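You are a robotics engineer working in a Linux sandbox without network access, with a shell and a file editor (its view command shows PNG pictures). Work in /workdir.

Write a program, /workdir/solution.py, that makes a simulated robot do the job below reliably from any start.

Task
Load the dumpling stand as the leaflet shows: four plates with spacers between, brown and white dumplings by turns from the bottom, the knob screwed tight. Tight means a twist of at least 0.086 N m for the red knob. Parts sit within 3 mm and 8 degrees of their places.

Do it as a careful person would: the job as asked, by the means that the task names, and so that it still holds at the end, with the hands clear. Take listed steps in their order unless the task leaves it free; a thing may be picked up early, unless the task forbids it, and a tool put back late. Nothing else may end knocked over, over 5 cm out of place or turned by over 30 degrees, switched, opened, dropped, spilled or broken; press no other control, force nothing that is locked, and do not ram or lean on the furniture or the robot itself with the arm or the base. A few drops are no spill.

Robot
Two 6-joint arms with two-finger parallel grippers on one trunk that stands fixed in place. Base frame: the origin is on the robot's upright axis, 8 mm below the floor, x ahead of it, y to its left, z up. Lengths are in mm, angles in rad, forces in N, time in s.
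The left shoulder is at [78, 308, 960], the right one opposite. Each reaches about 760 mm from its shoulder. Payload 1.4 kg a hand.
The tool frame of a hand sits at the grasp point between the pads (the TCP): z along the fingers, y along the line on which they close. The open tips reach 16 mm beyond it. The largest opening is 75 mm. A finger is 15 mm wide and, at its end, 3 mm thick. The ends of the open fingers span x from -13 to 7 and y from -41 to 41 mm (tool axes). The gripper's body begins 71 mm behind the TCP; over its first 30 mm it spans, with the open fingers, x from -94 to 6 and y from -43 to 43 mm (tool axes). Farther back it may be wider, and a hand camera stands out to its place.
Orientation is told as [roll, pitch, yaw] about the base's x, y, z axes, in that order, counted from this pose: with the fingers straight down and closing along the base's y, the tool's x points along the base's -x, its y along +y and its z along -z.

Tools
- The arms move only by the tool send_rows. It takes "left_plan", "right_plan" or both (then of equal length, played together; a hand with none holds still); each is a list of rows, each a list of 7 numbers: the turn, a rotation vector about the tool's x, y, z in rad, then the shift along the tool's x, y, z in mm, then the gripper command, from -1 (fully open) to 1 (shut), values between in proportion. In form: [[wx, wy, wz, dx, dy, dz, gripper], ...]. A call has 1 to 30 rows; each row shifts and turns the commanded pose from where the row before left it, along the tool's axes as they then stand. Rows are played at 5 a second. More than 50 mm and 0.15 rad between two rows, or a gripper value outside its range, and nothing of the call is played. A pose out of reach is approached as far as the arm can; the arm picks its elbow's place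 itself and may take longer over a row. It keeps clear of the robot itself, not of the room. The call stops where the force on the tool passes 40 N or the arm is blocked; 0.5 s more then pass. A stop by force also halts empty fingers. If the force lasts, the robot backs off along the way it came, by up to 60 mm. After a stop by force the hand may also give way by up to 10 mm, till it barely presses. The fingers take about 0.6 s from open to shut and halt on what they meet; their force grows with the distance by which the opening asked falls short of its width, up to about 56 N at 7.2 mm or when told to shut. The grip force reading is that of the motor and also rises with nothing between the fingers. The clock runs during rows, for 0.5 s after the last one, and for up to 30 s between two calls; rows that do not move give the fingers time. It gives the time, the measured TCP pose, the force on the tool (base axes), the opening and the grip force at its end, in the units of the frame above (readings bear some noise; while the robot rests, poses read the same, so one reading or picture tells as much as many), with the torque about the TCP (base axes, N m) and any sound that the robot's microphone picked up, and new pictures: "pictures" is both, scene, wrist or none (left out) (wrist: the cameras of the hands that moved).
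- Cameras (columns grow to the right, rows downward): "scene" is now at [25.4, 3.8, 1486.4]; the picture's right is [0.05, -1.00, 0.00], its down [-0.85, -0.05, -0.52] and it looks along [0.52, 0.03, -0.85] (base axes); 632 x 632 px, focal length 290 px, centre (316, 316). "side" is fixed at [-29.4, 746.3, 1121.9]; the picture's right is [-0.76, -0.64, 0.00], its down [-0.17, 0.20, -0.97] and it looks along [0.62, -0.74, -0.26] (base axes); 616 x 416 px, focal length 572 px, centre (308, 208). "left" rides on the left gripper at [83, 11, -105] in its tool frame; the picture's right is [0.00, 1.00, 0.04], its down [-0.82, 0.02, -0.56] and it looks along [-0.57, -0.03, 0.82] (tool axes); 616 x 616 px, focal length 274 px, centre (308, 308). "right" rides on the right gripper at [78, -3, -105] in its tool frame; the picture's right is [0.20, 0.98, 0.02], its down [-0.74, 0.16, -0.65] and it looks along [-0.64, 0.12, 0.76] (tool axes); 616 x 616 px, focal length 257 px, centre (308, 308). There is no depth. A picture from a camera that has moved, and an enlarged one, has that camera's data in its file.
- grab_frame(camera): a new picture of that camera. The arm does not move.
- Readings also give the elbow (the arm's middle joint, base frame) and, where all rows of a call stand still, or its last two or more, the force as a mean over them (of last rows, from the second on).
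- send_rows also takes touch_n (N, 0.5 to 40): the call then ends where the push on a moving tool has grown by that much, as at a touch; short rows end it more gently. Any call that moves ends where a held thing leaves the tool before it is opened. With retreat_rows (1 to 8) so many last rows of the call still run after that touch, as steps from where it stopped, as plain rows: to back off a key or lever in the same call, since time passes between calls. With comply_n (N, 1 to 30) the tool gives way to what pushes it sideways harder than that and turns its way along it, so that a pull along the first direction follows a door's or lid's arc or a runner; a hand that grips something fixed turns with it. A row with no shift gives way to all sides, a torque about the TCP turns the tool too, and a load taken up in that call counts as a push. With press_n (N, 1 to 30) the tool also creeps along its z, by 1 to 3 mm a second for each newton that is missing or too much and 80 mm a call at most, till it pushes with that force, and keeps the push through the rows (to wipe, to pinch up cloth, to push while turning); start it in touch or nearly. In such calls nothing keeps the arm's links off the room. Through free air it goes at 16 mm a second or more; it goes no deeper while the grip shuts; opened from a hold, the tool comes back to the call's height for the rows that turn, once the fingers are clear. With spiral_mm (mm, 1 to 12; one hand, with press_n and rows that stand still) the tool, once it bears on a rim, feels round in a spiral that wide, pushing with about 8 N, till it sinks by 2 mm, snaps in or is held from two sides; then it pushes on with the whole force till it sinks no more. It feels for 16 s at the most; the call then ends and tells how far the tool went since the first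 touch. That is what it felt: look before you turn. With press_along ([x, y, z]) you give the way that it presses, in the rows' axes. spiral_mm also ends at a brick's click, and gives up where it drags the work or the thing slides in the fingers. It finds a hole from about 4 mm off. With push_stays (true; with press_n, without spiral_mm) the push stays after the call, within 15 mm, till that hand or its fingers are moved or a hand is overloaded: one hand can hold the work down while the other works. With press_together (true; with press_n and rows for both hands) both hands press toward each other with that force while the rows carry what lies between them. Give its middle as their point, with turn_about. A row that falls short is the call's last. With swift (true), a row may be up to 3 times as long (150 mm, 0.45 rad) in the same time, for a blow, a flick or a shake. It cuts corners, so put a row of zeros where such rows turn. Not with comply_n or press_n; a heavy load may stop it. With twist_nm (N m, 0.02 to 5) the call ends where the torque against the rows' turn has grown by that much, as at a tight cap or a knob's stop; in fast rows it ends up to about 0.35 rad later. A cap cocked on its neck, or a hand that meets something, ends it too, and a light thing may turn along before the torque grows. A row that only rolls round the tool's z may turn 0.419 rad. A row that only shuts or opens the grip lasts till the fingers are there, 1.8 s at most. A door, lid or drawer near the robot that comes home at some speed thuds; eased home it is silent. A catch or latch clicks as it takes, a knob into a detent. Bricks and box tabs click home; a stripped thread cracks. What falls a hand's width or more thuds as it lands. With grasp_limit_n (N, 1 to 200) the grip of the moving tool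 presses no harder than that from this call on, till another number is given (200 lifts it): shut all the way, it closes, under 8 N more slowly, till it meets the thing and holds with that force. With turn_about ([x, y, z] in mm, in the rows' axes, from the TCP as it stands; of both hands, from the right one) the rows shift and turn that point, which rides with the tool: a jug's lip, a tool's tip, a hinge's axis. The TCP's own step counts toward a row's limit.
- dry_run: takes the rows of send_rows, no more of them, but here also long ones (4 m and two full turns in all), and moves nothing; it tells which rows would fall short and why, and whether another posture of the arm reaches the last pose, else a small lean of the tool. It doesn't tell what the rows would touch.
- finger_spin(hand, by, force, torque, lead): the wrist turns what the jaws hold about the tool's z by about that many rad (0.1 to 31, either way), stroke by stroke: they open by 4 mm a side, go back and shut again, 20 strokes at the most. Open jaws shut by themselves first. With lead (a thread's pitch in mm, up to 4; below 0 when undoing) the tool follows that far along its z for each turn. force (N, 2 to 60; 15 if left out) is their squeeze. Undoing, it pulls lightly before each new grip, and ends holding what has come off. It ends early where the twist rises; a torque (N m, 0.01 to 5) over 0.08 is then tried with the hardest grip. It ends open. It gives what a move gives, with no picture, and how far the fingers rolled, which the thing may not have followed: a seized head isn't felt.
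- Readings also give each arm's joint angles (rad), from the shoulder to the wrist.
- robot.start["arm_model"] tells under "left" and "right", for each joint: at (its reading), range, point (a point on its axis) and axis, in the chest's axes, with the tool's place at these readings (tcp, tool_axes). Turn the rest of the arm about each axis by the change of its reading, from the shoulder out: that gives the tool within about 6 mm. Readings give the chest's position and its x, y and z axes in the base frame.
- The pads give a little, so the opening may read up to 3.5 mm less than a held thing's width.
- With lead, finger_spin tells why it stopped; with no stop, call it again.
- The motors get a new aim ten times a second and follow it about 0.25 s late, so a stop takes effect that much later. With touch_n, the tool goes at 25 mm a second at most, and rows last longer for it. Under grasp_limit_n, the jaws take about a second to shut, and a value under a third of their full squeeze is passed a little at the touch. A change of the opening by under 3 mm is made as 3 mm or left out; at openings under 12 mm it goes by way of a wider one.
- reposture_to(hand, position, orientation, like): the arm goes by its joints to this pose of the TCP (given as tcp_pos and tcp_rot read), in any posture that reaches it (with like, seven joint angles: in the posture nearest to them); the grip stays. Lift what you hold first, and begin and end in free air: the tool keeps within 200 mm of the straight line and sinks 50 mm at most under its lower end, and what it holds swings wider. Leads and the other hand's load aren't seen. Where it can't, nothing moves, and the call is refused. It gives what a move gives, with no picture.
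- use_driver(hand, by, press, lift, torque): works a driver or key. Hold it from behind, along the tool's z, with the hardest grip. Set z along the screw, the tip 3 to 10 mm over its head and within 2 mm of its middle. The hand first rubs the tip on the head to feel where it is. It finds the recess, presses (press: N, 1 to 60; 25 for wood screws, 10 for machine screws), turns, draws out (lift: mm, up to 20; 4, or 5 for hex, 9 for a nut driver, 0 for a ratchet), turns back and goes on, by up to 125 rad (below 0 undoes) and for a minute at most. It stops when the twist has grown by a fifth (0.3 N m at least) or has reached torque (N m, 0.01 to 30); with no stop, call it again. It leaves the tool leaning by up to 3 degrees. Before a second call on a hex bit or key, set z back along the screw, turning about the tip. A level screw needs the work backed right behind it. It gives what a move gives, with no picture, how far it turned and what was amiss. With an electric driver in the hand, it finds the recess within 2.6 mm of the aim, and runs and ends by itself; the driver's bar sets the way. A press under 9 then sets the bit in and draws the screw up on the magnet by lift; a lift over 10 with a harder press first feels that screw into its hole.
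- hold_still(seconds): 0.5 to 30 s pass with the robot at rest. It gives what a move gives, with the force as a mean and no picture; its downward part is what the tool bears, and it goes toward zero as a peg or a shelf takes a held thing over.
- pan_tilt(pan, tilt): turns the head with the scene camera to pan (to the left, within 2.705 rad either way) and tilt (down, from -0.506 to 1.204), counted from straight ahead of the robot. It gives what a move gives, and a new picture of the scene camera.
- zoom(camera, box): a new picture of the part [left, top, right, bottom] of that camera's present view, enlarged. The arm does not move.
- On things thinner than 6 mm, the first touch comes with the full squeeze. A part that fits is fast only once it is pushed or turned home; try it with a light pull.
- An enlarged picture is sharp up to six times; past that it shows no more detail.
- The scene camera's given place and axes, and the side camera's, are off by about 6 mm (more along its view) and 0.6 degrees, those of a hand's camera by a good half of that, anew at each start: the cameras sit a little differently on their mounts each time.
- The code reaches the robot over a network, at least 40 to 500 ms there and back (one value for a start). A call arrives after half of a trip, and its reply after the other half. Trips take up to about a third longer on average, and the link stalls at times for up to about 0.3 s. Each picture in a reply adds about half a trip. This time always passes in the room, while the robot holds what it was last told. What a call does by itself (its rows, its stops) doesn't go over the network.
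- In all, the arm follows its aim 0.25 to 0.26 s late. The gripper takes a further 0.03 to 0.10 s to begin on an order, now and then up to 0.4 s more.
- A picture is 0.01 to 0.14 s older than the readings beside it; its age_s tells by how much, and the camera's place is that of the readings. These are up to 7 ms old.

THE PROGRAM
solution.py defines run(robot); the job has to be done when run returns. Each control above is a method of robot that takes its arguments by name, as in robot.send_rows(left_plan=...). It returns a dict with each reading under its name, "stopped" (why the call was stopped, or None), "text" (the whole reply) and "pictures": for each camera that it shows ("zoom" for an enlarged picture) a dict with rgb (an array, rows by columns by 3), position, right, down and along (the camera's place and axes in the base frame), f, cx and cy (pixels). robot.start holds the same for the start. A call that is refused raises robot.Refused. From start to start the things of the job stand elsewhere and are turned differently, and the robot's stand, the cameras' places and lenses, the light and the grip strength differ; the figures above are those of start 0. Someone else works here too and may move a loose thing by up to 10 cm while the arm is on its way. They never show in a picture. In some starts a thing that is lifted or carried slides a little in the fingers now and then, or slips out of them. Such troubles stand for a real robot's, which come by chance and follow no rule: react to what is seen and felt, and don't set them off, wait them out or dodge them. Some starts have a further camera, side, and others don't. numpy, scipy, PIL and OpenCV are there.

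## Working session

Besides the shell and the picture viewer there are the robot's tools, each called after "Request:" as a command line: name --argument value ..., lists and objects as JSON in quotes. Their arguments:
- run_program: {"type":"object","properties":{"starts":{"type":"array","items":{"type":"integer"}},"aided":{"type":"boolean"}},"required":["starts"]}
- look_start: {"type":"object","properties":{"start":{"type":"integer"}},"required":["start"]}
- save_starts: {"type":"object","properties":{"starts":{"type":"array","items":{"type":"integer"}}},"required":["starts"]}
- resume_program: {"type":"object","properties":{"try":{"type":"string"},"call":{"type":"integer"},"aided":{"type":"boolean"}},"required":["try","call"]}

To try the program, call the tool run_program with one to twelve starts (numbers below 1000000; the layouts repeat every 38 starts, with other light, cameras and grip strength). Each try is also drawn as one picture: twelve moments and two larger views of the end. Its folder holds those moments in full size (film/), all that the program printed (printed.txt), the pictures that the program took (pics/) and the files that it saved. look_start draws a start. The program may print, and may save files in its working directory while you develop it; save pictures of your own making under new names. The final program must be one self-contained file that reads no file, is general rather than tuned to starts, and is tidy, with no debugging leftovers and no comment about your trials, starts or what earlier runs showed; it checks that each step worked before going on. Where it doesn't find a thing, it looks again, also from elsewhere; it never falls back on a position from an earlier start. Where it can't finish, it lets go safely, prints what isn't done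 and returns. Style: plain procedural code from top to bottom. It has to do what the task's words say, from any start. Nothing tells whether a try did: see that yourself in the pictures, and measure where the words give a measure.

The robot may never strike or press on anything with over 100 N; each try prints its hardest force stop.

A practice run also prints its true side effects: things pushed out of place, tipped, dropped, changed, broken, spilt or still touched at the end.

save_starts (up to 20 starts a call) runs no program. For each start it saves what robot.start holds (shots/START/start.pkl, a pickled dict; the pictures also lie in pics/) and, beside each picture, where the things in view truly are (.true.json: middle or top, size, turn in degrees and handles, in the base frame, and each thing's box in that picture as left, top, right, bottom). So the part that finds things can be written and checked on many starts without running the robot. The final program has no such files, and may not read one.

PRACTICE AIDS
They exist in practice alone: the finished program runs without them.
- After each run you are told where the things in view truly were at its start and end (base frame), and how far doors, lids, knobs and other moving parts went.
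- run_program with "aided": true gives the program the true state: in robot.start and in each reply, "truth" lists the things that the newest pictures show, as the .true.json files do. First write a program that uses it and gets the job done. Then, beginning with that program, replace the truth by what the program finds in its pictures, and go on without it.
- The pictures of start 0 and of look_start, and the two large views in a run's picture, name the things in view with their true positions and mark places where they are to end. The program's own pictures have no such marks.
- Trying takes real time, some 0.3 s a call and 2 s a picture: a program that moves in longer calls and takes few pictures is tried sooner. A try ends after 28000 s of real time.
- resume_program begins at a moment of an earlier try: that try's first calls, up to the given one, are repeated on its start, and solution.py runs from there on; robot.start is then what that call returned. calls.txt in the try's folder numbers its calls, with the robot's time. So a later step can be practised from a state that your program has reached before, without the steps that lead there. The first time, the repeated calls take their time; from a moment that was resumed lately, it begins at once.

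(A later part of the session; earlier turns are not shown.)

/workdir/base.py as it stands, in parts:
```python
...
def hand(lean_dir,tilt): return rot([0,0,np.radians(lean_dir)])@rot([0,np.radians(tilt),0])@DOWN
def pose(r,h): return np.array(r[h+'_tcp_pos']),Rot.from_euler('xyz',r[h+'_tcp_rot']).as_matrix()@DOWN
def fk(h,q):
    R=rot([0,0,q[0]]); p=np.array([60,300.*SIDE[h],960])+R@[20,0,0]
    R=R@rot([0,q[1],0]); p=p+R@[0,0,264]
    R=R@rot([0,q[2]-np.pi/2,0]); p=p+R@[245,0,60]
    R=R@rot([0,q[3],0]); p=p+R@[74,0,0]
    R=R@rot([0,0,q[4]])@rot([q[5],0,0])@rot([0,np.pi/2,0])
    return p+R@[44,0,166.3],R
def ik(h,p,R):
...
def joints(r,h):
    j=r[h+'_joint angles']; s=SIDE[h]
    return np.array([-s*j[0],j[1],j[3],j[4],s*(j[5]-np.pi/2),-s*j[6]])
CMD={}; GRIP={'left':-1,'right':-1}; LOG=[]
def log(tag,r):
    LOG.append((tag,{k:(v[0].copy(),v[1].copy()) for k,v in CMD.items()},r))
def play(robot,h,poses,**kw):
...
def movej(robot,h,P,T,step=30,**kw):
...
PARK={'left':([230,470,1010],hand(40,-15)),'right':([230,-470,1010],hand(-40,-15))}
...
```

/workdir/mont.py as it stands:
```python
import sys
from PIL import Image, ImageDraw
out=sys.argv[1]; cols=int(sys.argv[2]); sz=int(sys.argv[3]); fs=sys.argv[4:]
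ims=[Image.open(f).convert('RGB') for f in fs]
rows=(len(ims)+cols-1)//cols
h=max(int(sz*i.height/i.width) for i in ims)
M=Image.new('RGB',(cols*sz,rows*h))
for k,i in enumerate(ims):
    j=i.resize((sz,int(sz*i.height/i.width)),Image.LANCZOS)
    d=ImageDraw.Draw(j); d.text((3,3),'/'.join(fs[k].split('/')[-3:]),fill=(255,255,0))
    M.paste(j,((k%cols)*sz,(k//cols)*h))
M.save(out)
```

```bash
cd /workdir && ls && cat base.py && cat vis0.py
```

```text
C0.pkl
C13.pkl
C4.pkl
C8.pkl
V4.pkl
an.py
ba1.py
base.py
cal1.py
cal2.py
cal3.py
dims.py
kin.py
mont.py
pics
runs
shots
solution.py
start0
t1.py
t2.py
vis0.py
import numpy as np, pickle, time
from scipy.spatial.transform import Rotation as Rot
np.set_printoptions(precision=2,suppress=True,linewidth=200)
DOWN=np.diag([-1.,1,-1]); SIDE={'left':1,'right':-1}
def rot(v): return Rot.from_rotvec(v).as_matrix()
def rotvec(R): return Rot.from_matrix(R).as_rotvec()
def hand(lean_dir,tilt): return rot([0,0,np.radians(lean_dir)])@rot([0,np.radians(tilt),0])@DOWN
def pose(r,h): return np.array(r[h+'_tcp_pos']),Rot.from_euler('xyz',r[h+'_tcp_rot']).as_matrix()@DOWN
def fk(h,q):
    R=rot([0,0,q[0]]); p=np.array([60,300.*SIDE[h],960])+R@[20,0,0]
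    R=R@rot([0,q[1],0]); p=p+R@[0,0,264]
    R=R@rot([0,q[2]-np.pi/2,0]); p=p+R@[245,0,60]
    R=R@rot([0,q[3],0]); p=p+R@[74,0,0]
    R=R@rot([0,0,q[4]])@rot([q[5],0,0])@rot([0,np.pi/2,0])
    return p+R@[44,0,166.3],R
def ik(h,p,R):
    w=np.asarray(p,float)-R@[44,0,166.3]-[60,300.*SIDE[h],960.]
    a=np.arctan2(w[1],w[0]); Q=rot([0,0,-a]); T=Q@R; w=Q@w; z=T[:,2]
    yaw=np.arcsin(np.clip(z[1],-1,1)); pit=np.arctan2(-z[2],z[0])
    if pit<-1.5: pit+=2*np.pi
    M=(rot([0,pit,0])@rot([0,0,yaw])).T@T
    roll=np.arctan2(M[2,1],M[1,1])
    r=w[0]-20-74*np.cos(pit); hh=w[2]+74*np.sin(pit); D=np.hypot(r,hh)
    l1,l2=264,252.24
    if D>l1+l2: return None,-1
    el=np.arccos((D*D-l1*l1-l2*l2)/(2*l1*l2))
    sh=np.arctan2(r,hh)-np.arctan2(l2*np.sin(el),l1+l2*np.cos(el))
    el+=np.arctan2(60,245)
    wp=pit+np.pi/2-sh-el
    return np.array([a,sh,el,wp,yaw,roll]),min(1.536-abs(wp),1.536-abs(yaw),2.06-abs(roll),(l1+l2-D)/100,3.05-el)
def joints(r,h):
    j=r[h+'_joint angles']; s=SIDE[h]
    return np.array([-s*j[0],j[1],j[3],j[4],s*(j[5]-np.pi/2),-s*j[6]])
CMD={}; GRIP={'left':-1,'right':-1}; LOG=[]
def log(tag,r):
    LOG.append((tag,{k:(v[0].copy(),v[1].copy()) for k,v in CMD.items()},r))
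def play(robot,h,poses,**kw):
    p,R=CMD[h]; rows=[]
    for P,T in poses:
        rows.append([float(x) for x in (*rotvec(R.T@T),*(R.T@(P-p)),GRIP[h])]); p,R=P,T
    CMD[h]=(p,R)
    pics=kw.pop('pictures','none')
    for i in range(0,len(rows),30):
        r=robot.send_rows(**{h+'_plan':rows[i:i+30]},pictures=pics if i+30>=len(rows) else 'none',**kw)
        if r['stopped']: print('STOP',r['text']); break
    return r
def movej(robot,h,P,T,step=30,**kw):
    P=np.array(P,float)
    q0,_=ik(h,*CMD[h]); q1,m=ik(h,P,T)
    assert m>0,(P,m)
    n=1
    while True:
        ps=[fk(h,q0+(q1-q0)*(3*s*s-2*s**3)) for s in np.linspace(0,1,n+1)]
        if all(np.linalg.norm(a[0]-b[0])<step and np.linalg.norm(rotvec(a[1].T@b[1]))<.14 for a,b in zip(ps,ps[1:])): break
        n+=1
    return play(robot,h,ps[1:],**kw)
def err(r,h):
    p,R=pose(r,h); return f"t={r['time_s']} dp={p-CMD[h][0]} dr={np.degrees(rotvec(R@CMD[h][1].T))} dq={1000*(joints(r,h)-ik(h,*CMD[h])[0]).round(4)} F={r[h+'_ft_force']}"
PARK={'left':([230,470,1010],hand(40,-15)),'right':([230,-470,1010],hand(-40,-15))}
def proj(p,X):
    v=np.asarray(X)-p['position']; z=v@p['along']
    return np.stack([p['cx']+p['f']*(v@p['right'])/z,p['cy']+p['f']*(v@p['down'])/z],-1)
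def zoom_at(robot,cam,pic,X,half):
    u,v=proj(pic,X); n=pic['rgb'].shape[0]
    u=np.clip(u,half,pic['rgb'].shape[1]-half); v=np.clip(v,half,n-half)
    return robot.zoom(camera=cam,box=[int(u-half),int(v-half),int(u+half),int(v+half)])
from base import *
import cv2
from scipy.optimize import least_squares
def outline(shape,pos,R,eye,step=2.5):
    P=[];T=[];ID=[]
    for k,(off,prof) in enumerate(shape):
        e=R.T@(eye-pos)-off; rho=np.hypot(e[0],e[1]); az=np.arctan2(e[1],e[0])
        prof=np.array(prof,float); d=np.diff(prof[:,:2],axis=0)
        for i,(r,z,m) in enumerate(prof):
            if 0<i<len(prof)-1 and m>0:
                a=az+np.linspace(0,2*np.pi,int(np.clip(2*np.pi*r/step,24,120)),endpoint=False)
                f=[d[j,1]*(rho*np.cos(a-az)-r)-d[j,0]*(e[2]-z)>0 for j in(i-1,i)]
                a=a[(f[0]^f[1]) if m==1 else (f[0]|f[1]) if m==2 else (f[0]&f[1])]
                P.append(off+np.c_[r*np.cos(a),r*np.sin(a),z+0*a]);T.append(np.c_[-np.sin(a),np.cos(a),0*a]);ID+=[(k,i,0,x) for x in a]
            if i<len(prof)-1 and d[i,1]>0.3:
                c=(r+d[i,0]*(e[2]-z)/d[i,1])/rho
                if abs(c)<1:
                    n=max(1,int(np.hypot(*d[i])/step)); t=(np.arange(n)+.5)/n
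                    for a in(az+np.arccos(c),az-np.arccos(c)):
                        rr=r+t*d[i,0]
                        P.append(off+np.c_[rr*np.cos(a),rr*np.sin(a),z+t*d[i,1]]);T.append(np.tile([d[i,0]*np.cos(a),d[i,0]*np.sin(a),d[i,1]],(n,1))/np.hypot(*d[i]));ID+=[(k,i,x,a) for x in t]
    return pos+np.vstack(P)@R.T,np.vstack(T)@R.T,np.array(ID)
def pts_from_id(shape,pos,R,ID):
    out=np.zeros((len(ID),3))
    for k,(off,prof) in enumerate(shape):
        m=ID[:,0]==k; prof=np.array(prof,float); i=ID[m,1].astype(int); t=ID[m,2:3]; a=ID[m,3]
        rz=prof[i,:2]*(1-t)+prof[i+1,:2]*t
        out[m]=off+np.c_[rz[:,0]*np.cos(a),rz[:,0]*np.sin(a),rz[:,1]]
    return pos+out@R.T
def project(p,eye,C,X):
    v=(X-eye)@C.T
    return np.array([p['cx'],p['cy']])+p['f']*v[...,:2]/np.maximum(v[...,2:],1)
def sample(img,uv):
    s=uv.shape[:-1]; m=(uv-.5).astype(np.float32).reshape(s[0],-1,2)
    return cv2.remap(img,m,None,cv2.INTER_LINEAR,borderMode=cv2.BORDER_REPLICATE).reshape(*s,-1)
def normals(p,eye,C,X,T):
    u=project(p,eye,C,X); t=project(p,eye,C,X+.01*T)-u; t/=np.linalg.norm(t,axis=1,keepdims=True)+1e-12
    return u,np.c_[-t[:,1],t[:,0]]
def edges(p,u,n,reach):
    if 'sm' not in p: p['sm']=cv2.GaussianBlur(p['rgb'].astype(np.float32),(0,0),.8)
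    k=np.arange(-reach-1,reach+1.01,.5); t=np.c_[n[:,1],-n[:,0]]
    pr=sum(sample(p['sm'],u[:,None]+k[None,:,None]*n[:,None]+s*t[:,None]) for s in(-1.5,0,1.5))/3
    g=np.linalg.norm(pr[:,2:]-pr[:,:-2],axis=2); k=k[2:-2]
    pk=(g[:,1:-1]>=g[:,:-2])&(g[:,1:-1]>g[:,2:])
    sc=pk*np.sqrt(g[:,1:-1])*np.exp(-.5*(k/reach)**2); j=sc.argmax(1); i=np.arange(len(j))
    a,b,c=g[i,j],g[i,j+1],g[i,j+2]
    return k[j]+.25*(a-c)/np.minimum(a-2*b+c,-1e-6),b*(sc.max(1)>0)
def shift_search(p,u,n,reach,sig):
    img=cv2.GaussianBlur(p['rgb'].astype(np.float32),(0,0),sig)
    gx=cv2.Sobel(img,cv2.CV_32F,1,0)/8*sig; gy=cv2.Sobel(img,cv2.CV_32F,0,1)/8*sig
    a=(gx*gx).sum(2);b=(gx*gy).sum(2);c=(gy*gy).sum(2); F=np.dstack([a-c,2*b])/(a+c+6)[...,None]
    F[[0,-1]]=0;F[:,[0,-1]]=0
    k=np.arange(-reach,reach+.01,sig); S=np.stack(np.meshgrid(k,k),-1).reshape(-1,2)
    v=sample(F,u[:,None]+S[None]); sc=(v[...,0]*(n[:,0]**2-n[:,1]**2)[:,None]+v[...,1]*(2*n[:,0]*n[:,1])[:,None]).mean(0)
    return S[sc.argmax()],sc.max()
O=np.zeros(3)
D0=dict(pR=65.3,pz=10,hr=9.4,pH=22.6,br=4.4,wc=37,wR=23,wr=14.5,wz=2,sr=8.5,sH=20.7,sb=4.4,fR=53.5,fz=6,cR=12.3,cz=8,cr=10.5,cH=14.5,rr=3.9,ks=10,kz=20.5,kR=13.5,kh=23,kh2=35,kt=11.5,kH=37,
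  d0=11,d1=14.5,d2=16.3,d3=16.3,d4=14,d5=9.5,d6=4.5,d7=1.5,dH=35.3)
def shapes(D):
    g=type('o',(),D)
    return dict(plate=[(O,[(0,g.pz-1,0),(g.pR,g.pz-1,0),(g.pR,g.pz,2),(g.hr,g.pz,0),(g.hr,g.pH-.3,2),(g.br,g.pH,2),(g.br,0,0)])]+
       [(g.wc*np.array([np.cos(a),np.sin(a),0]),[(g.wR+2,g.pz,0),(g.wR,g.pz,2),(g.wr,g.wz,3),(0,g.wz,0)]) for a in np.radians([0,120,240])],
     spacer=[(O,[(0,0,0),(g.sr,0.3,1),(g.sr,g.sH-.3,2),(g.sb,g.sH,2),(g.sb,0,0)])],
     foot=[(O,[(0,0,0),(g.fR,0,1),(g.fR,g.fz,2),(g.cR,g.cz,3),(g.cr,g.cH,2),(g.rr,g.cH,0),(g.rr,165,0),(0,165,0)])],
     knob=[(O,[(0,0,0),(g.ks,0,1),(g.ks,g.kz,0),(0,g.kz,0)]),(O,[(0,g.kh,0),(g.kR,g.kh,1),(g.kR,g.kh2,1),(g.kt,g.kH,2),(0,g.kH,0)])],
     dumpling=[(O,[(0,0,0)]+[(D[f'd{i}'],z*g.dH/35.3,1) for i,z in enumerate((0,3,8,14,20,26,31,35.3))]+[(0,g.dH,0)])])
def draw(p,U,col=(0,255,255),im=None):
    im=p['rgb'].copy() if im is None else im
    for u in U:
        if abs(u).max()<5000: cv2.circle(im,tuple(((u-.5)*16).astype(int)),12,col,-1,cv2.LINE_AA,4)
    return im
def grid(ims,cols,sz,fn='pics/m.png'):
    ims=[cv2.resize(i,(sz,sz),interpolation=cv2.INTER_AREA) for i in ims]
    while len(ims)%cols: ims.append(ims[0]*0)
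    cv2.imwrite(fn,np.vstack([np.hstack(ims[i:i+cols]) for i in range(0,len(ims),cols)])[...,::-1])
def cam(p): return np.array(p['position'],float),Rot.from_matrix(np.array([p['right'],p['down'],p['along']])).as_matrix()
DN=dict(pR=69,pz=11,hr=9,pH=24,br=4.6,wc=40,wR=24,wr=15,wz=2.8,sr=9,sH=22,sb=4.6,fR=56.5,fz=6.3,cR=13,cz=8.5,cr=11.1,cH=15.6,rr=4,ks=11,kz=23,kR=15.5,kh=26,kh2=38.7,kt=12.2,kH=42.2,
  d0=13,d1=16.1,d2=17.8,d3=18,d4=15.5,d5=10.5,d6=4.4,d7=1.4,dH=36.6)
KIND={'stand foot':'foot','steamer plate':'plate','brown dumpling':'dumpling','white dumpling':'dumpling','black spacer':'spacer'}
def finger_mask(p,r,h):
    P,R=pose(r,h); e,C=cam(p); m=np.zeros(p['rgb'].shape[:2],np.uint8); g=r[h+'_finger_gap']/2
    for pts in [[(x,s*(g+y),z) for x,z,t in[(8,19,4),(-7,19,4),(8,-45,27),(8,-65,27),(-94,-45,27)] for y in(-3,t+3)] for s in(1,-1)]+[[(x,y,z) for x in(8,-94) for y in(-55,55) for z in(-52,-130)]]:
        u=project(p,e,C,P+np.array(pts)@R.T); cv2.fillConvexPoly(m,cv2.convexHull(u.astype(np.int32)),1)
    return m
```

```bash
cd /workdir && cat cal1.py cal2.py cal3.py; cat solution.py | tail -80; cat an.py
```

```text
from vis0 import *
import sys
st=sys.argv[1]
L=pickle.load(open(f'runs/004_start{st}/log.pkl','rb'))
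th=L[0][2]['truth']; s=th[0]['size'][2]/195; zb=np.mean([th[0]['centre'][2]-97.5*s,th[0]['foot_top_z'][0],th[1]['centre'][2]-12*s,th[5]['centre'][2]-11*s])
S=shapes({k:v*s for k,v in DN.items()})
OB=[(S[KIND[t['name']]],np.array([*t['centre'][:2],zb+4*s*('dump' in t['name'])]),rot([0,0,np.radians(t['yaw']+30)]),.3 if 'dump' in t['name'] else 1) for t in th]
out=[];ims=[]
for tag,cmd,r in L:
    if tag not in SIDE and tag!='zoom': continue
    p=r['pictures'][tag]; e0,C0=cam(p); n0=p['rgb'].shape[0]
    mask=finger_mask(p,r,tag) if tag in SIDE else np.zeros((n0,n0),np.uint8)
    def pts(e,step):
        o=[outline(sh,pos,R,e,step) for sh,pos,R,w in OB]
        return np.vstack([a[0] for a in o]),np.vstack([a[1] for a in o]),np.concatenate([np.full(len(a[0]),b[3]) for a,b in zip(o,OB)])
    X,T,W=pts(e0,5); X,T=X[::2],T[::2]; u,n=normals(p,e0,C0,X,T)
    best=np.zeros(3)
    for sig,stp,N in((3,.0125,8),(1.5,.005,3)):
        img=cv2.GaussianBlur(p['rgb'].astype(np.float32),(0,0),1)
        gx=cv2.Sobel(img,cv2.CV_32F,1,0)/8; gy=cv2.Sobel(img,cv2.CV_32F,0,1)/8
        a=(gx*gx).sum(2);b=(gx*gy).sum(2);c=(gy*gy).sum(2); F=np.dstack([a-c,2*b])/(a+c+50)[...,None]; F[mask>0]=0
        F=cv2.GaussianBlur(F,(0,0),sig); F[[0,-1]]=0;F[:,[0,-1]]=0
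        k=np.arange(-N,N+1)*stp; G=best+np.stack(np.meshgrid(k,k,k),-1).reshape(-1,3)
        v=np.einsum('gij,nj->ngi',C0@Rot.from_rotvec(-G).as_matrix(),X-e0); uv=np.array([p['cx'],p['cy']])+p['f']*v[...,:2]/np.maximum(v[...,2:],1)
        v=sample(F,np.clip(uv,-5,700)); sc=(v[...,0]*(n[:,0]**2-n[:,1]**2)[:,None]+v[...,1]*(2*n[:,0]*n[:,1])[:,None]).sum(0); best=G[sc.argmax()]
    x=np.r_[0,0,0,best*100]
    for reach in(12,8,8,6,6,4,4,3,3,2,2):
        e,C=e0+x[:3],C0@rot(-x[3:]/100); X,T,W=pts(e,3); u,n=normals(p,e,C,X,T)
        ok=(u.min(1)>3)&(u.max(1)<n0-3)&((X-e)@C[2]>30); ok[ok]=mask[u[ok,1].astype(int),u[ok,0].astype(int)]==0
        if ok.sum()<30: break
        u,n,X,W=u[ok],n[ok],X[ok],W[ok]; d,g=edges(p,u,n,reach); um=u+d[:,None]*n; W=W*(g>4)
        def res(x):
            r=((project(p,e0+x[:3],C0@rot(-x[3:]/100),X)-um)*n).sum(1)/(reach/4)
            return np.r_[W*np.sign(r)*np.sqrt(np.log1p(r*r)),x/[8,8,8,5,5,5]]
        o=least_squares(res,x,max_nfev=6); x=o.x
    else:
        q=np.mean((abs(d)<.8)&(g>4)); sd=np.sqrt(np.diag(np.linalg.inv(o.jac.T@o.jac)))
        if len(sys.argv)>2: print(tag,len(u),round(q,2),x,sd[:3].max().round(2))
        out.append(dict(tag=tag,r={k:v for k,v in r.items() if k!='pictures'},cmd=cmd,e0=e0,C0=C0,x=x,H=o.jac.T@o.jac,q=q,n=len(u))); ims.append(draw(p,u))
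pickle.dump(out,open(f'C{st}.pkl','wb'))
from vis0 import *
import sys
def chain(h,q):
    R=np.eye(3); p=np.array([60,300.*SIDE[h],960]); A=[];P=[]
    for ax,a,d in zip((2,1,1,1,2,0),q-[0,0,np.pi/2,0,0,0],([20,0,0],[0,0,264],[245,0,60],[74,0,0],[0,0,0],[166.3,0,-44])):
        A.append(R[:,ax]);P.append(p); R=R@rot(np.eye(3)[ax]*a); p=p+R@d
    return p,R@rot([0,np.pi/2,0]),np.array(A),np.array(P)
def grav(h,q):
    p,R,A,P=chain(h,q); t=np.zeros(6)
    for j,m,c in((1,1.3,(P[1]+P[2])/2),(2,.95,(P[2]+P[3])/2),(3,.46,P[4]*.9+.1*P[3]+55*A[4]),(4,.37,P[4]),(5,.6,p+R@[-44,0,-85])):
        t[:j+1]+=(np.cross(c-P[:j+1],[0,0,-9.81e-3*m])*A[:j+1]).sum(1)
    return t
GR=dict(off=(6,3),cam=(6,np.array([3,3,3,.5,.5,.5])),comp=(6,np.array([.01,.2,.2,1,1,1])),back=(6,.5),gsign=(6,.5),base=(6,np.array([10,10,10,1,1,1])),tool=(6,np.array([10,10,10,3,3,3])),gain=(6,1))
def run(st,h,use,v=False):
    C=[c for c in pickle.load(open(f'C{st}.pkl','rb')) if c['tag']==h and c['q']>.5 and c['n']>600]
    for c in C:
        c['q_']=q=ik(h,*pose(c['r'],h))[0]; c['g']=grav(h,q); c['s']=np.tanh((ik(h,*c['cmd'][h])[0]-q)/.003)
        P,R=pose(c['r'],h); c['ce']=R.T@(c['e0']-P); c['cC']=c['C0']@R
        c['W']=np.linalg.cholesky(np.linalg.inv(np.linalg.inv(c['H'])+np.diag([.3,.3,.3,.1,.1,.1])**2)).T
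    def res(x,raw=False):
        X={k:np.zeros(6) for k in GR}
        for i,k in enumerate(use): X[k]=x[6*i:6*i+6]*GR[k][1]
        o=[]
        for c in C:
            P,R=fk(h,c['q_']+(X['off']+X['comp']*c['g']+X['back']*c['s']+X['gsign']*np.tanh(c['g']/.05)+X['gain']*(c['q_']-[0,0,1.5,0,0,0]))/100)
            P=P+R@X['tool'][:3]; R=R@rot(X['tool'][3:]/100)
            B=rot(X['base'][3:]/100); b=np.array([60,300.*SIDE[h],900]); P=b+B@(P-b)+X['base'][:3]; R=B@R
            e=P+R@(c['ce']+X['cam'][:3]); Cm=c['cC']@rot(X['cam'][3:]/100)@R.T
            d=np.r_[e-c['e0'],-100*rotvec(c['C0'].T@Cm)]-c['x']; o.append(d if raw else c['W']@d)
        return (np.array(o),X) if raw else np.r_[np.concatenate(o),x]
    o=least_squares(res,np.zeros(6*len(use)),loss='soft_l1'); d,X=res(o.x,True)
    print(st,h,len(C),'+'.join(use),round(o.cost,1),np.sqrt((d**2).mean(0)))
    if v: print('    ',' '.join(f'{k} {X[k]}' for k in use))
if __name__=='__main__':
  for use in(['off','cam'],['off','cam','comp'],['off','cam','back'],['off','cam','base'],['off','cam','tool'],['off','cam','comp','back'],['off','cam','comp','back','gsign'],['off','cam','comp','back','base'],['off','cam','comp','back','tool'],['off','cam','comp','back','gain']):
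    for st,h in((4,'left'),(8,'right')): run(st,h,use)
  for st in(0,4,8,13):
    for h in SIDE: run(st,h,['off','cam','comp','back','gsign'],True)
from cal2 import *
from scipy.optimize import minimize
# linear model + evidence maximisation of the group priors
def frames(h,q):
    R=np.eye(3); p=np.array([60,300.*SIDE[h],960]); F=[]
    for ax,a,d in zip((2,1,1,1,2,0),q-[0,0,np.pi/2,0,0,0],([20,0,0],[0,0,264],[245,0,60],[74,0,0],[0,0,0],[166.3,0,-44])):
        F.append((p-[0,0,60*(not F)],R,ax)); R=R@rot(np.eye(3)[ax]*a); p=p+R@d
    return F,p,R@rot([0,np.pi/2,0])
sets=[]
for st in(0,4,8,13):
  for h in SIDE:
    C=[c for c in pickle.load(open(f'C{st}.pkl','rb')) if c['tag']==h and c['q']>.5 and c['n']>500]
    off=np.zeros(6)
    for it in range(3):
      A=[];Y=[];N=[]
      for c in C:
        q=ik(h,*pose(c['r'],h))[0]; g=grav(h,q); lag=(ik(h,*c['cmd'][h])[0]-q); s=np.tanh(lag/.003)
        P,R=pose(c['r'],h); ce=R.T@(c['e0']-P); cC=c['C0']@R
        F,P,R=frames(h,q+off); e=P+R@ce; Cm=cC@R.T
        y=np.r_[c['e0']+c['x'][:3]-e,-100*rotvec(Cm.T@c['C0']@rot(-c['x'][3:]/100))]
        cols=[];names=[]
        def tw(a,p): return np.r_[np.cross(a,e-p)/100,a]
        for j,(p,Q,ax) in enumerate(F):
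            t=tw(Q[:,ax],p)
            for nm,v in((f'off{j}',1),(f'comp{j}',g[j]),(f'back{j}',s[j]),(f'lag{j}',lag[j]*100),(f'gs{j}',np.tanh(g[j]/.05)*(j>2)),('gain',q[j]-1.5*(j==2)),('ecc',np.sin(q[j])),('ecc',np.cos(q[j]))): cols.append(t*v);names.append(nm)
            for k in range(3):
                cols.append(np.r_[Q[:,k],0,0,0]);names.append('basep' if j==0 else 'linkp')
                if k!=ax: cols.append(tw(Q[:,k],p));names.append('baser' if j==0 else 'linkr')
        for k in range(3):
            cols+=[np.r_[R[:,k],0,0,0],tw(R[:,k],e)];names+=['camp','camr']
        A.append(np.array(cols).T);Y.append(y);N.append(np.linalg.inv(c['H']))
      from scipy.linalg import block_diag
      A=np.vstack(A);Y=np.concatenate(Y);N=block_diag(*N); oi=[names.index(f'off{j}') for j in range(6)]
      Y=Y+A[:,oi]@off*100
      pr=np.array([3 if 'off' in n or n in('camp','basep') else .3 for n in names])
      x=pr**2*(A.T@np.linalg.solve(A*pr**2@A.T+4*N,Y)); off=x[oi]/100
    sets.append((st,h,A,Y,N))
G=sorted(set(names)); gi=[G.index(n) for n in names]
def K(l,A,N):
    pr=np.exp(l)[gi]; return pr,A*pr**2@A.T+np.exp(2*l[-3])*N+np.diag(np.tile(np.repeat(np.exp(2*l[-2:]),3),len(N)//6))
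def nll(l):
    t=0
    for st,h,A,Y,N in sets:
        k=K(l,A,N)[1]; t+=Y@np.linalg.solve(k,Y)+np.linalg.slogdet(k)[1]
    return t/2
o=minimize(nll,np.zeros(len(G)+3)-1,method='L-BFGS-B',bounds=[(-6,3)]*(len(G)+3))
print({g:round(float(v),2) for g,v in zip(G+['N','np','nr'],np.exp(o.x))})
for st,h,A,Y,N in sets:
    pr,k=K(o.x,A,N); x=pr**2*(A.T@np.linalg.solve(k,Y)); d=(Y-A@x).reshape(-1,6)
    print(st,h,len(d),np.median(abs(d),0)*1.48)
    print('   ',*[f"{g} {x[[i for i,n in enumerate(names) if n.startswith(g)]]}" for g in('off','comp','back','basep','baser','camp')])
    R=rot([0,0,q[0]]); p=np.array([60,300.*SIDE[h],960])+R@[20,0,0]
    R=R@rot([0,q[1],0]); p=p+R@[0,0,264]
    R=R@rot([0,q[2]-np.pi/2,0]); p=p+R@[245,0,60]
    R=R@rot([0,q[3],0]); p=p+R@[74,0,0]
    R=R@rot([0,0,q[4]])@rot([q[5],0,0])@rot([0,np.pi/2,0])
    return p+R@[44,0,166.3],R
def ik(h,p,R):
    w=np.asarray(p,float)-R@[44,0,166.3]-[60,300.*SIDE[h],960.]
    a=np.arctan2(w[1],w[0]); Q=rot([0,0,-a]); T=Q@R; w=Q@w; z=T[:,2]
    yaw=np.arcsin(np.clip(z[1],-1,1)); pit=np.arctan2(-z[2],z[0])
    if pit<-1.5: pit+=2*np.pi
    M=(rot([0,pit,0])@rot([0,0,yaw])).T@T
    roll=np.arctan2(M[2,1],M[1,1])
    r=w[0]-20-74*np.cos(pit); hh=w[2]+74*np.sin(pit); D=np.hypot(r,hh)
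    l1,l2=264,252.24
    if D>l1+l2: return None,-1
    el=np.arccos((D*D-l1*l1-l2*l2)/(2*l1*l2))
    sh=np.arctan2(r,hh)-np.arctan2(l2*np.sin(el),l1+l2*np.cos(el))
    el+=np.arctan2(60,245)
    wp=pit+np.pi/2-sh-el
    return np.array([a,sh,el,wp,yaw,roll]),min(1.536-abs(wp),1.536-abs(yaw),2.06-abs(roll),(l1+l2-D)/100,3.05-el)
def joints(r,h):
    j=r[h+'_joint angles']; s=SIDE[h]
    return np.array([-s*j[0],j[1],j[3],j[4],s*(j[5]-np.pi/2),-s*j[6]])
CMD={}; GRIP={'left':-1,'right':-1}; LOG=[]
def log(tag,r):
    LOG.append((tag,{k:(v[0].copy(),v[1].copy()) for k,v in CMD.items()},r))
def play(robot,h,poses,**kw):
    p,R=CMD[h]; rows=[]
    for P,T in poses:
        rows.append([float(x) for x in (*rotvec(R.T@T),*(R.T@(P-p)),GRIP[h])]); p,R=P,T
    CMD[h]=(p,R)
    pics=kw.pop('pictures','none')
    for i in range(0,len(rows),30):
        r=robot.send_rows(**{h+'_plan':rows[i:i+30]},pictures=pics if i+30>=len(rows) else 'none',**kw)
        if r['stopped']: print('STOP',r['text']); break
    return r
def movej(robot,h,P,T,step=30,**kw):
    P=np.array(P,float)
    q0,_=ik(h,*CMD[h]); q1,m=ik(h,P,T)
    assert m>0,(P,m)
    n=1
    while True:
        ps=[fk(h,q0+(q1-q0)*(3*s*s-2*s**3)) for s in np.linspace(0,1,n+1)]
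        if all(np.linalg.norm(a[0]-b[0])<step and np.linalg.norm(rotvec(a[1].T@b[1]))<.14 for a,b in zip(ps,ps[1:])): break
        n+=1
    return play(robot,h,ps[1:],**kw)
def err(r,h):
    p,R=pose(r,h); return f"t={r['time_s']} dp={p-CMD[h][0]} dr={np.degrees(rotvec(R@CMD[h][1].T))} dq={1000*(joints(r,h)-ik(h,*CMD[h])[0]).round(4)} F={r[h+'_ft_force']}"
PARK={'left':([230,470,1010],hand(40,-15)),'right':([230,-470,1010],hand(-40,-15))}
def proj(p,X):
    v=np.asarray(X)-p['position']; z=v@p['along']
    return np.stack([p['cx']+p['f']*(v@p['right'])/z,p['cy']+p['f']*(v@p['down'])/z],-1)
def zoom_at(robot,cam,pic,X,half):
    u,v=proj(pic,X); n=pic['rgb'].shape[0]
    u=np.clip(u,half,pic['rgb'].shape[1]-half); v=np.clip(v,half,n-half)
    return robot.zoom(camera=cam,box=[int(u-half),int(v-half),int(u+half),int(v+half)])
def run(robot):
    s=robot.start; t=time.time()
    for h in SIDE: CMD[h]=pose(s,h)
    log('start',s)
    h='left'
    movej(robot,'right',*PARK['right'])
    movej(robot,h,[480,80,960],hand(-25,-50))
    q0=ik(h,*CMD[h])[0]
    seq=list(range(0,30,2))+list(range(30,-30,-2))+list(range(-30,20,2))
    sg=np.array([1,1,-1,1,1,1])
    for k in seq:
        r=play(robot,h,[fk(h,q0+k*1e-3*sg)]*2); log('ramp',r)
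    rng=np.random.default_rng(0)
    for k in range(60):
        q=joints(r,h)+rng.choice([-1,1],6)*rng.uniform(.7,1.8,6)*np.array([5,12,12,11,7,7])*1e-3
        r=play(robot,h,[fk(h,q)]*2); log('step',r)
    for k in range(16):
        q=q0+rng.normal(size=6)*.01
        w=np.array([5,12,12,11,7,7])*1e-3*sg
        r=play(robot,h,[fk(h,q+w*a*(-1)**i) for i,a in enumerate([2,1.8,1.6,1.5,1.4,1.3,1.2,1.1,1,.9,.8,0]) for _ in range(1+k%2)]); log('dither',r)
    for k in [0,10,20,30,26,22,18,14,10,6,2,-2,-6,-10,-6,-2,2,6,10,14,18,-40,20]:
        r=play(robot,h,[fk(h,q0+np.array([k*1e-3,0,0,0,0,0]))]*2,pictures='wrist'); log('back',r)
    pickle.dump(LOG,open('log.pkl','wb'))
from vis0 import *
import sys
L=pickle.load(open(sys.argv[1]+'/log.pkl','rb')); h='left'
def fine(r):
    q=joints(r,h); P,R=pose(r,h)
    return least_squares(lambda x:np.r_[(x-q)*1e3,(fk(h,x)[0]-P)*10,rotvec(fk(h,x)[1]@R.T)*1e3],q).x*1e3
D={}
for t,c,r in L[1:]: D.setdefault(t,[]).append((ik(h,*c[h])[0]*1e3,fine(r),r))
np.set_printoptions(precision=1,linewidth=250)
C=np.array([d[0] for d in D['ramp']]);Q=np.array([d[1] for d in D['ramp']])
for j in range(6): print('lag',j,' '.join(f'{x:.0f}' for x in (C-Q)[:,j]))
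C=np.array([d[0] for d in D['step']]);Q=np.array([d[1] for d in D['step']])
for j in range(5):
    a=C[1:,j]-Q[:-1,j]; m=np.diff(Q[:,j]); o=np.argsort(a)[::2]; print('step',j,' '.join(f'{x:.0f}>{y:.1f}' for x,y in zip(a[o],m[o])))
E=np.array([d[0]-d[1] for d in D['dither']]); print(E[::2].mean(0),E[::2].std(0),E[1::2].mean(0),E[1::2].std(0))
sift=cv2.SIFT_create(); ref=None;o=[]
for c,q,r in D['back']:
    p=r['pictures'][h]; g=cv2.cvtColor(p['rgb'],cv2.COLOR_RGB2GRAY)
    if ref is None: ref=g;pts=cv2.goodFeaturesToTrack(g,200,.05,5,mask=1-finger_mask(p,r,h)); q0=q
    n,ok,_=cv2.calcOpticalFlowPyrLK(ref,g,pts,None); o.append(f'{q[0]-q0[0]:.1f}:{np.median((n-pts)[:,0,0]):.2f}')
print(' '.join(o))
```

View /workdir/start0/pics/000_scene.png

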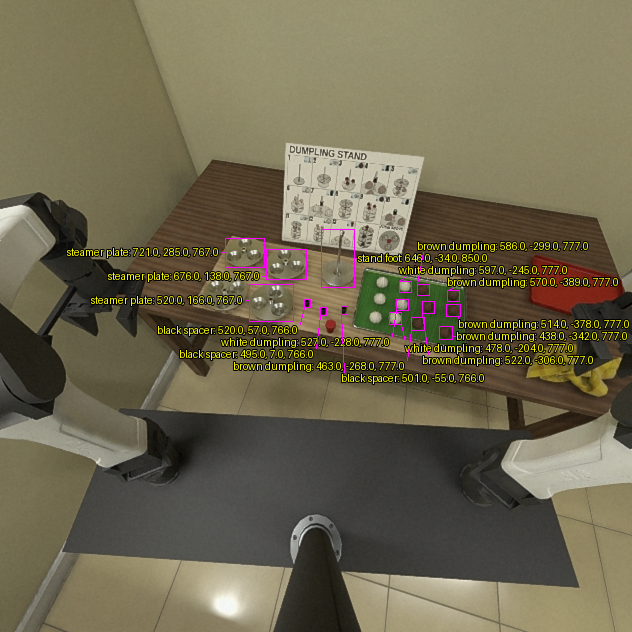

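```bash
cd /workdir && ls runs runs/*/ pics | head -120; ls runs/001*/pics | head -30
```

```text
pics:
m.png
m2.png

runs:
001_start0
003_start0
004_start0
004_start13
004_start4
004_start8
005_start4
006_start9

runs/001_start0/:
calls.txt
film
film.png
pics
printed.txt
solution.py
z0.png
z1.png
z2.png
z3.png
z4.png
z5.png
z6.png
z7.png

runs/003_start0/:
calls.txt
film
film.png
pics
printed.txt
solution.py

runs/004_start0/:
calls.txt
film
film.png
log.pkl
pics
printed.txt
solution.py

runs/004_start13/:
calls.txt
film
film.png
log.pkl
pics
printed.txt
solution.py

runs/004_start4/:
calls.txt
film
film.png
log.pkl
pics
printed.txt
solution.py

runs/004_start8/:
calls.txt
film
film.png
log.pkl
pics
printed.txt
solution.py

runs/005_start4/:
calls.txt
film
film.png
log.pkl
pics
printed.txt
solution.py

runs/006_start9/:
calls.txt
film
film.png
pics
printed.txt
solution.py
000_left.json
000_left.png
000_right.json
000_right.png
000_scene.json
000_scene.png
000_side.json
000_side.png
001_zoom.json
001_zoom.png
002_zoom.json
002_zoom.png
003_zoom.json
003_zoom.png
004_zoom.json
004_zoom.png
005_zoom.json
005_zoom.png
006_zoom.json
006_zoom.png
007_zoom.json
007_zoom.png
008_zoom.json
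008_zoom.png
```

```bash
cd /workdir && python3 mont.py pics/m.png 4 400 runs/001_start0/z*.png
```

```text
(no output)
```

View /workdir/pics/m.png

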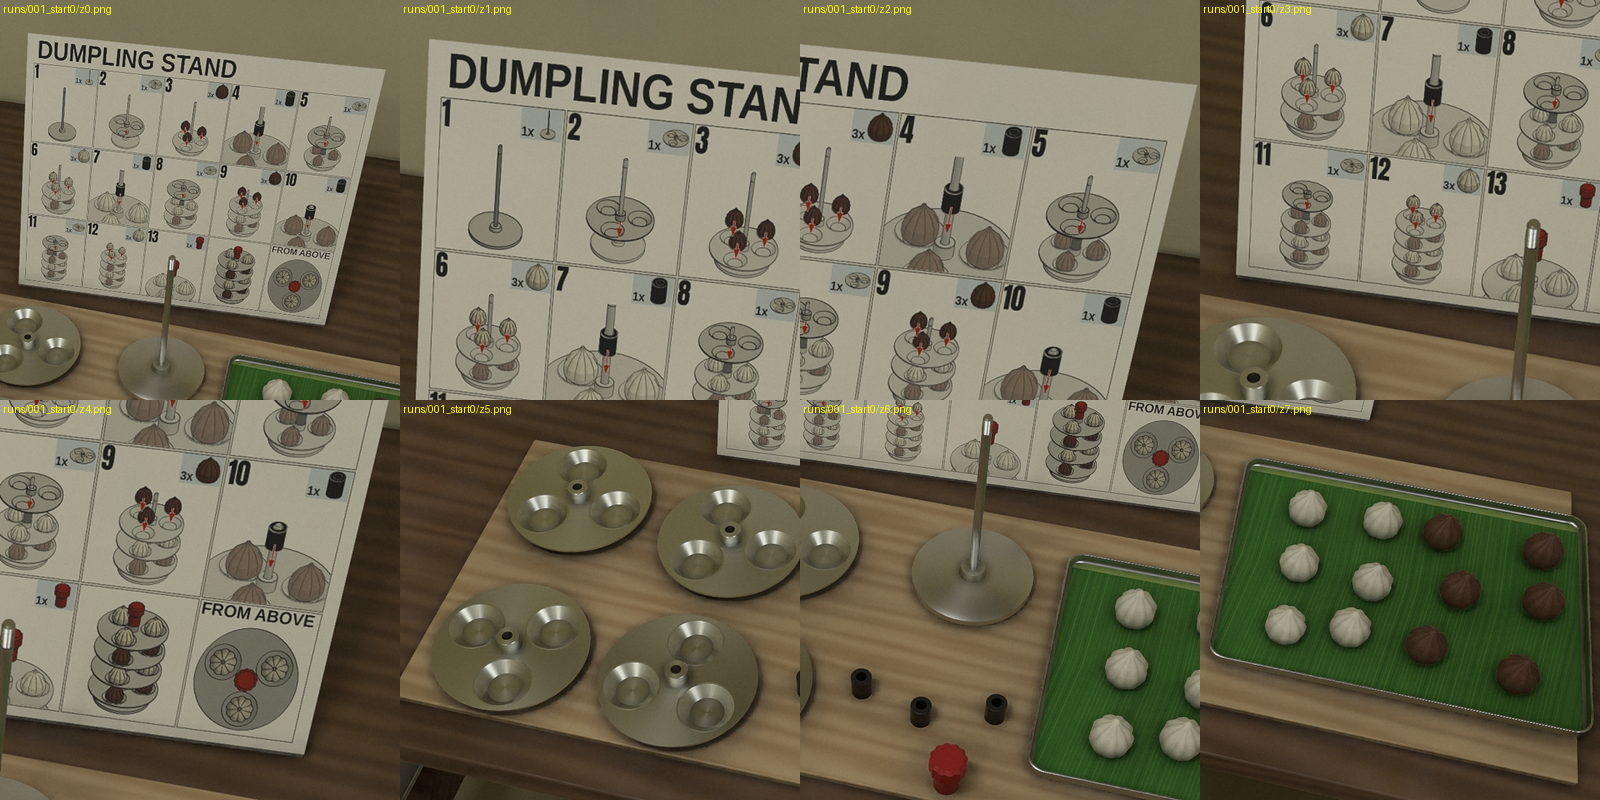

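```bash
cd /workdir && cp base.py solution.py && cat >> solution.py <<'E'
def run(robot):
  try:
    s=robot.start; t=time.time()
    for h in SIDE: CMD[h]=pose(s,h)
    log('start',s)
    h='left'
    movej(robot,'right',*PARK['right'])
    movej(robot,h,[480,180,1000],hand(-15,-50))
    q0=ik(h,*CMD[h])[0]
    seq=list(range(0,30,2))+list(range(30,-30,-2))+list(range(-30,20,2))
    sg=np.array([1,1,-1,1,1,1])
    for k in seq:
        r=play(robot,h,[fk(h,q0+k*1e-3*sg)]*2); log('ramp',r)
    rng=np.random.default_rng(0)
    for k in range(60):
        q=joints(r,h); q=q+np.sign(rng.normal(size=6)-(q-q0)/.02)*rng.uniform(.7,1.8,6)*np.array([5,12,12,11,7,7])*1e-3
        r=play(robot,h,[fk(h,q)]*2); log('step',r)
    movej(robot,h,*fk(h,q0))
    for k in range(16):
        q=q0+rng.normal(size=6)*.007
        w=np.array([5,12,12,11,7,7])*1e-3*sg
        r=play(robot,h,[fk(h,q+w*a*(-1)**i) for i,a in enumerate([0,2,1.8,1.6,1.5,1.4,1.3,1.2,1.1,1,.9,.8,0]) for _ in range(1+k%2)]); log('dither',r)
    for k in [0,10,20,30,26,22,18,14,10,6,2,-2,-6,-10,-6,-2,2,6,10,14,18,-40,20]:
        r=play(robot,h,[fk(h,q0+np.array([k*1e-3,0,0,0,0,0]))]*2,pictures='wrist'); log('back',r)
  finally:
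    pickle.dump(LOG,open('log.pkl','wb'))
E
```

```text
(no output)
```

Request:
run_program --starts '[9]' --aided true

```text
start 9: the program ran to its end; ended at 284 s after 172 calls; force stops 0; side effects: none; picture: runs/007_start9/film.png
truly, at the start (base frame, mm): stand foot middle [538.0, -32.0, 841.0], turned -112.0 degrees; steamer plate middle [598.0, 114.0, 758.0], turned 76.0 degrees; brown dumpling middle [415.0, -216.0, 768.0], turned 82.0 degrees; brown dumpling middle [492.0, -206.0, 768.0], turned -39.0 degrees; brown dumpling middle [554.0, -221.0, 768.0], turned -141.0 degrees; black spacer middle [438.0, 16.0, 757.0], turned -146.0 degrees; steamer plate middle [598.0, 263.0, 758.0], turned -156.0 degrees; white dumpling middle [398.0, -326.0, 768.0], turned -59.0 degrees; white dumpling middle [466.0, -347.0, 768.0], turned -143.0 degrees; white dumpling middle [516.0, -356.0, 768.0], turned -175.0 degrees; black spacer middle [430.0, -52.0, 757.0], turned -152.0 degrees; steamer plate middle [435.0, 128.0, 758.0], turned 119.0 degrees; brown dumpling middle [399.0, -278.0, 768.0], turned 125.0 degrees; brown dumpling middle [476.0, -275.0, 768.0], turned -137.0 degrees; brown dumpling middle [546.0, -283.0, 768.0], turned -9.0 degrees; black spacer middle [427.0, -97.0, 757.0], turned -59.0 degrees
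truly, at the end (base frame, mm): stand foot middle [538.0, -32.0, 841.0], turned -112.0 degrees; steamer plate middle [598.0, 114.0, 758.0], turned 76.0 degrees; brown dumpling middle [415.0, -216.0, 768.0], turned 82.0 degrees; brown dumpling middle [492.0, -206.0, 768.0], turned -39.0 degrees; brown dumpling middle [554.0, -221.0, 768.0], turned -141.0 degrees; black spacer middle [438.0, 16.0, 757.0], turned -146.0 degrees; steamer plate middle [598.0, 263.0, 758.0], turned -156.0 degrees; white dumpling middle [398.0, -326.0, 768.0], turned -59.0 degrees; white dumpling middle [466.0, -347.0, 768.0], turned -143.0 degrees; white dumpling middle [516.0, -356.0, 768.0], turned -175.0 degrees; black spacer middle [430.0, -52.0, 757.0], turned -152.0 degrees; steamer plate middle [435.0, 128.0, 758.0], turned 119.0 degrees; brown dumpling middle [399.0, -278.0, 768.0], turned 125.0 degrees; brown dumpling middle [476.0, -275.0, 768.0], turned -137.0 degrees; brown dumpling middle [546.0, -283.0, 768.0], turned -9.0 degrees; black spacer middle [427.0, -97.0, 757.0], turned -59.0 degrees
```

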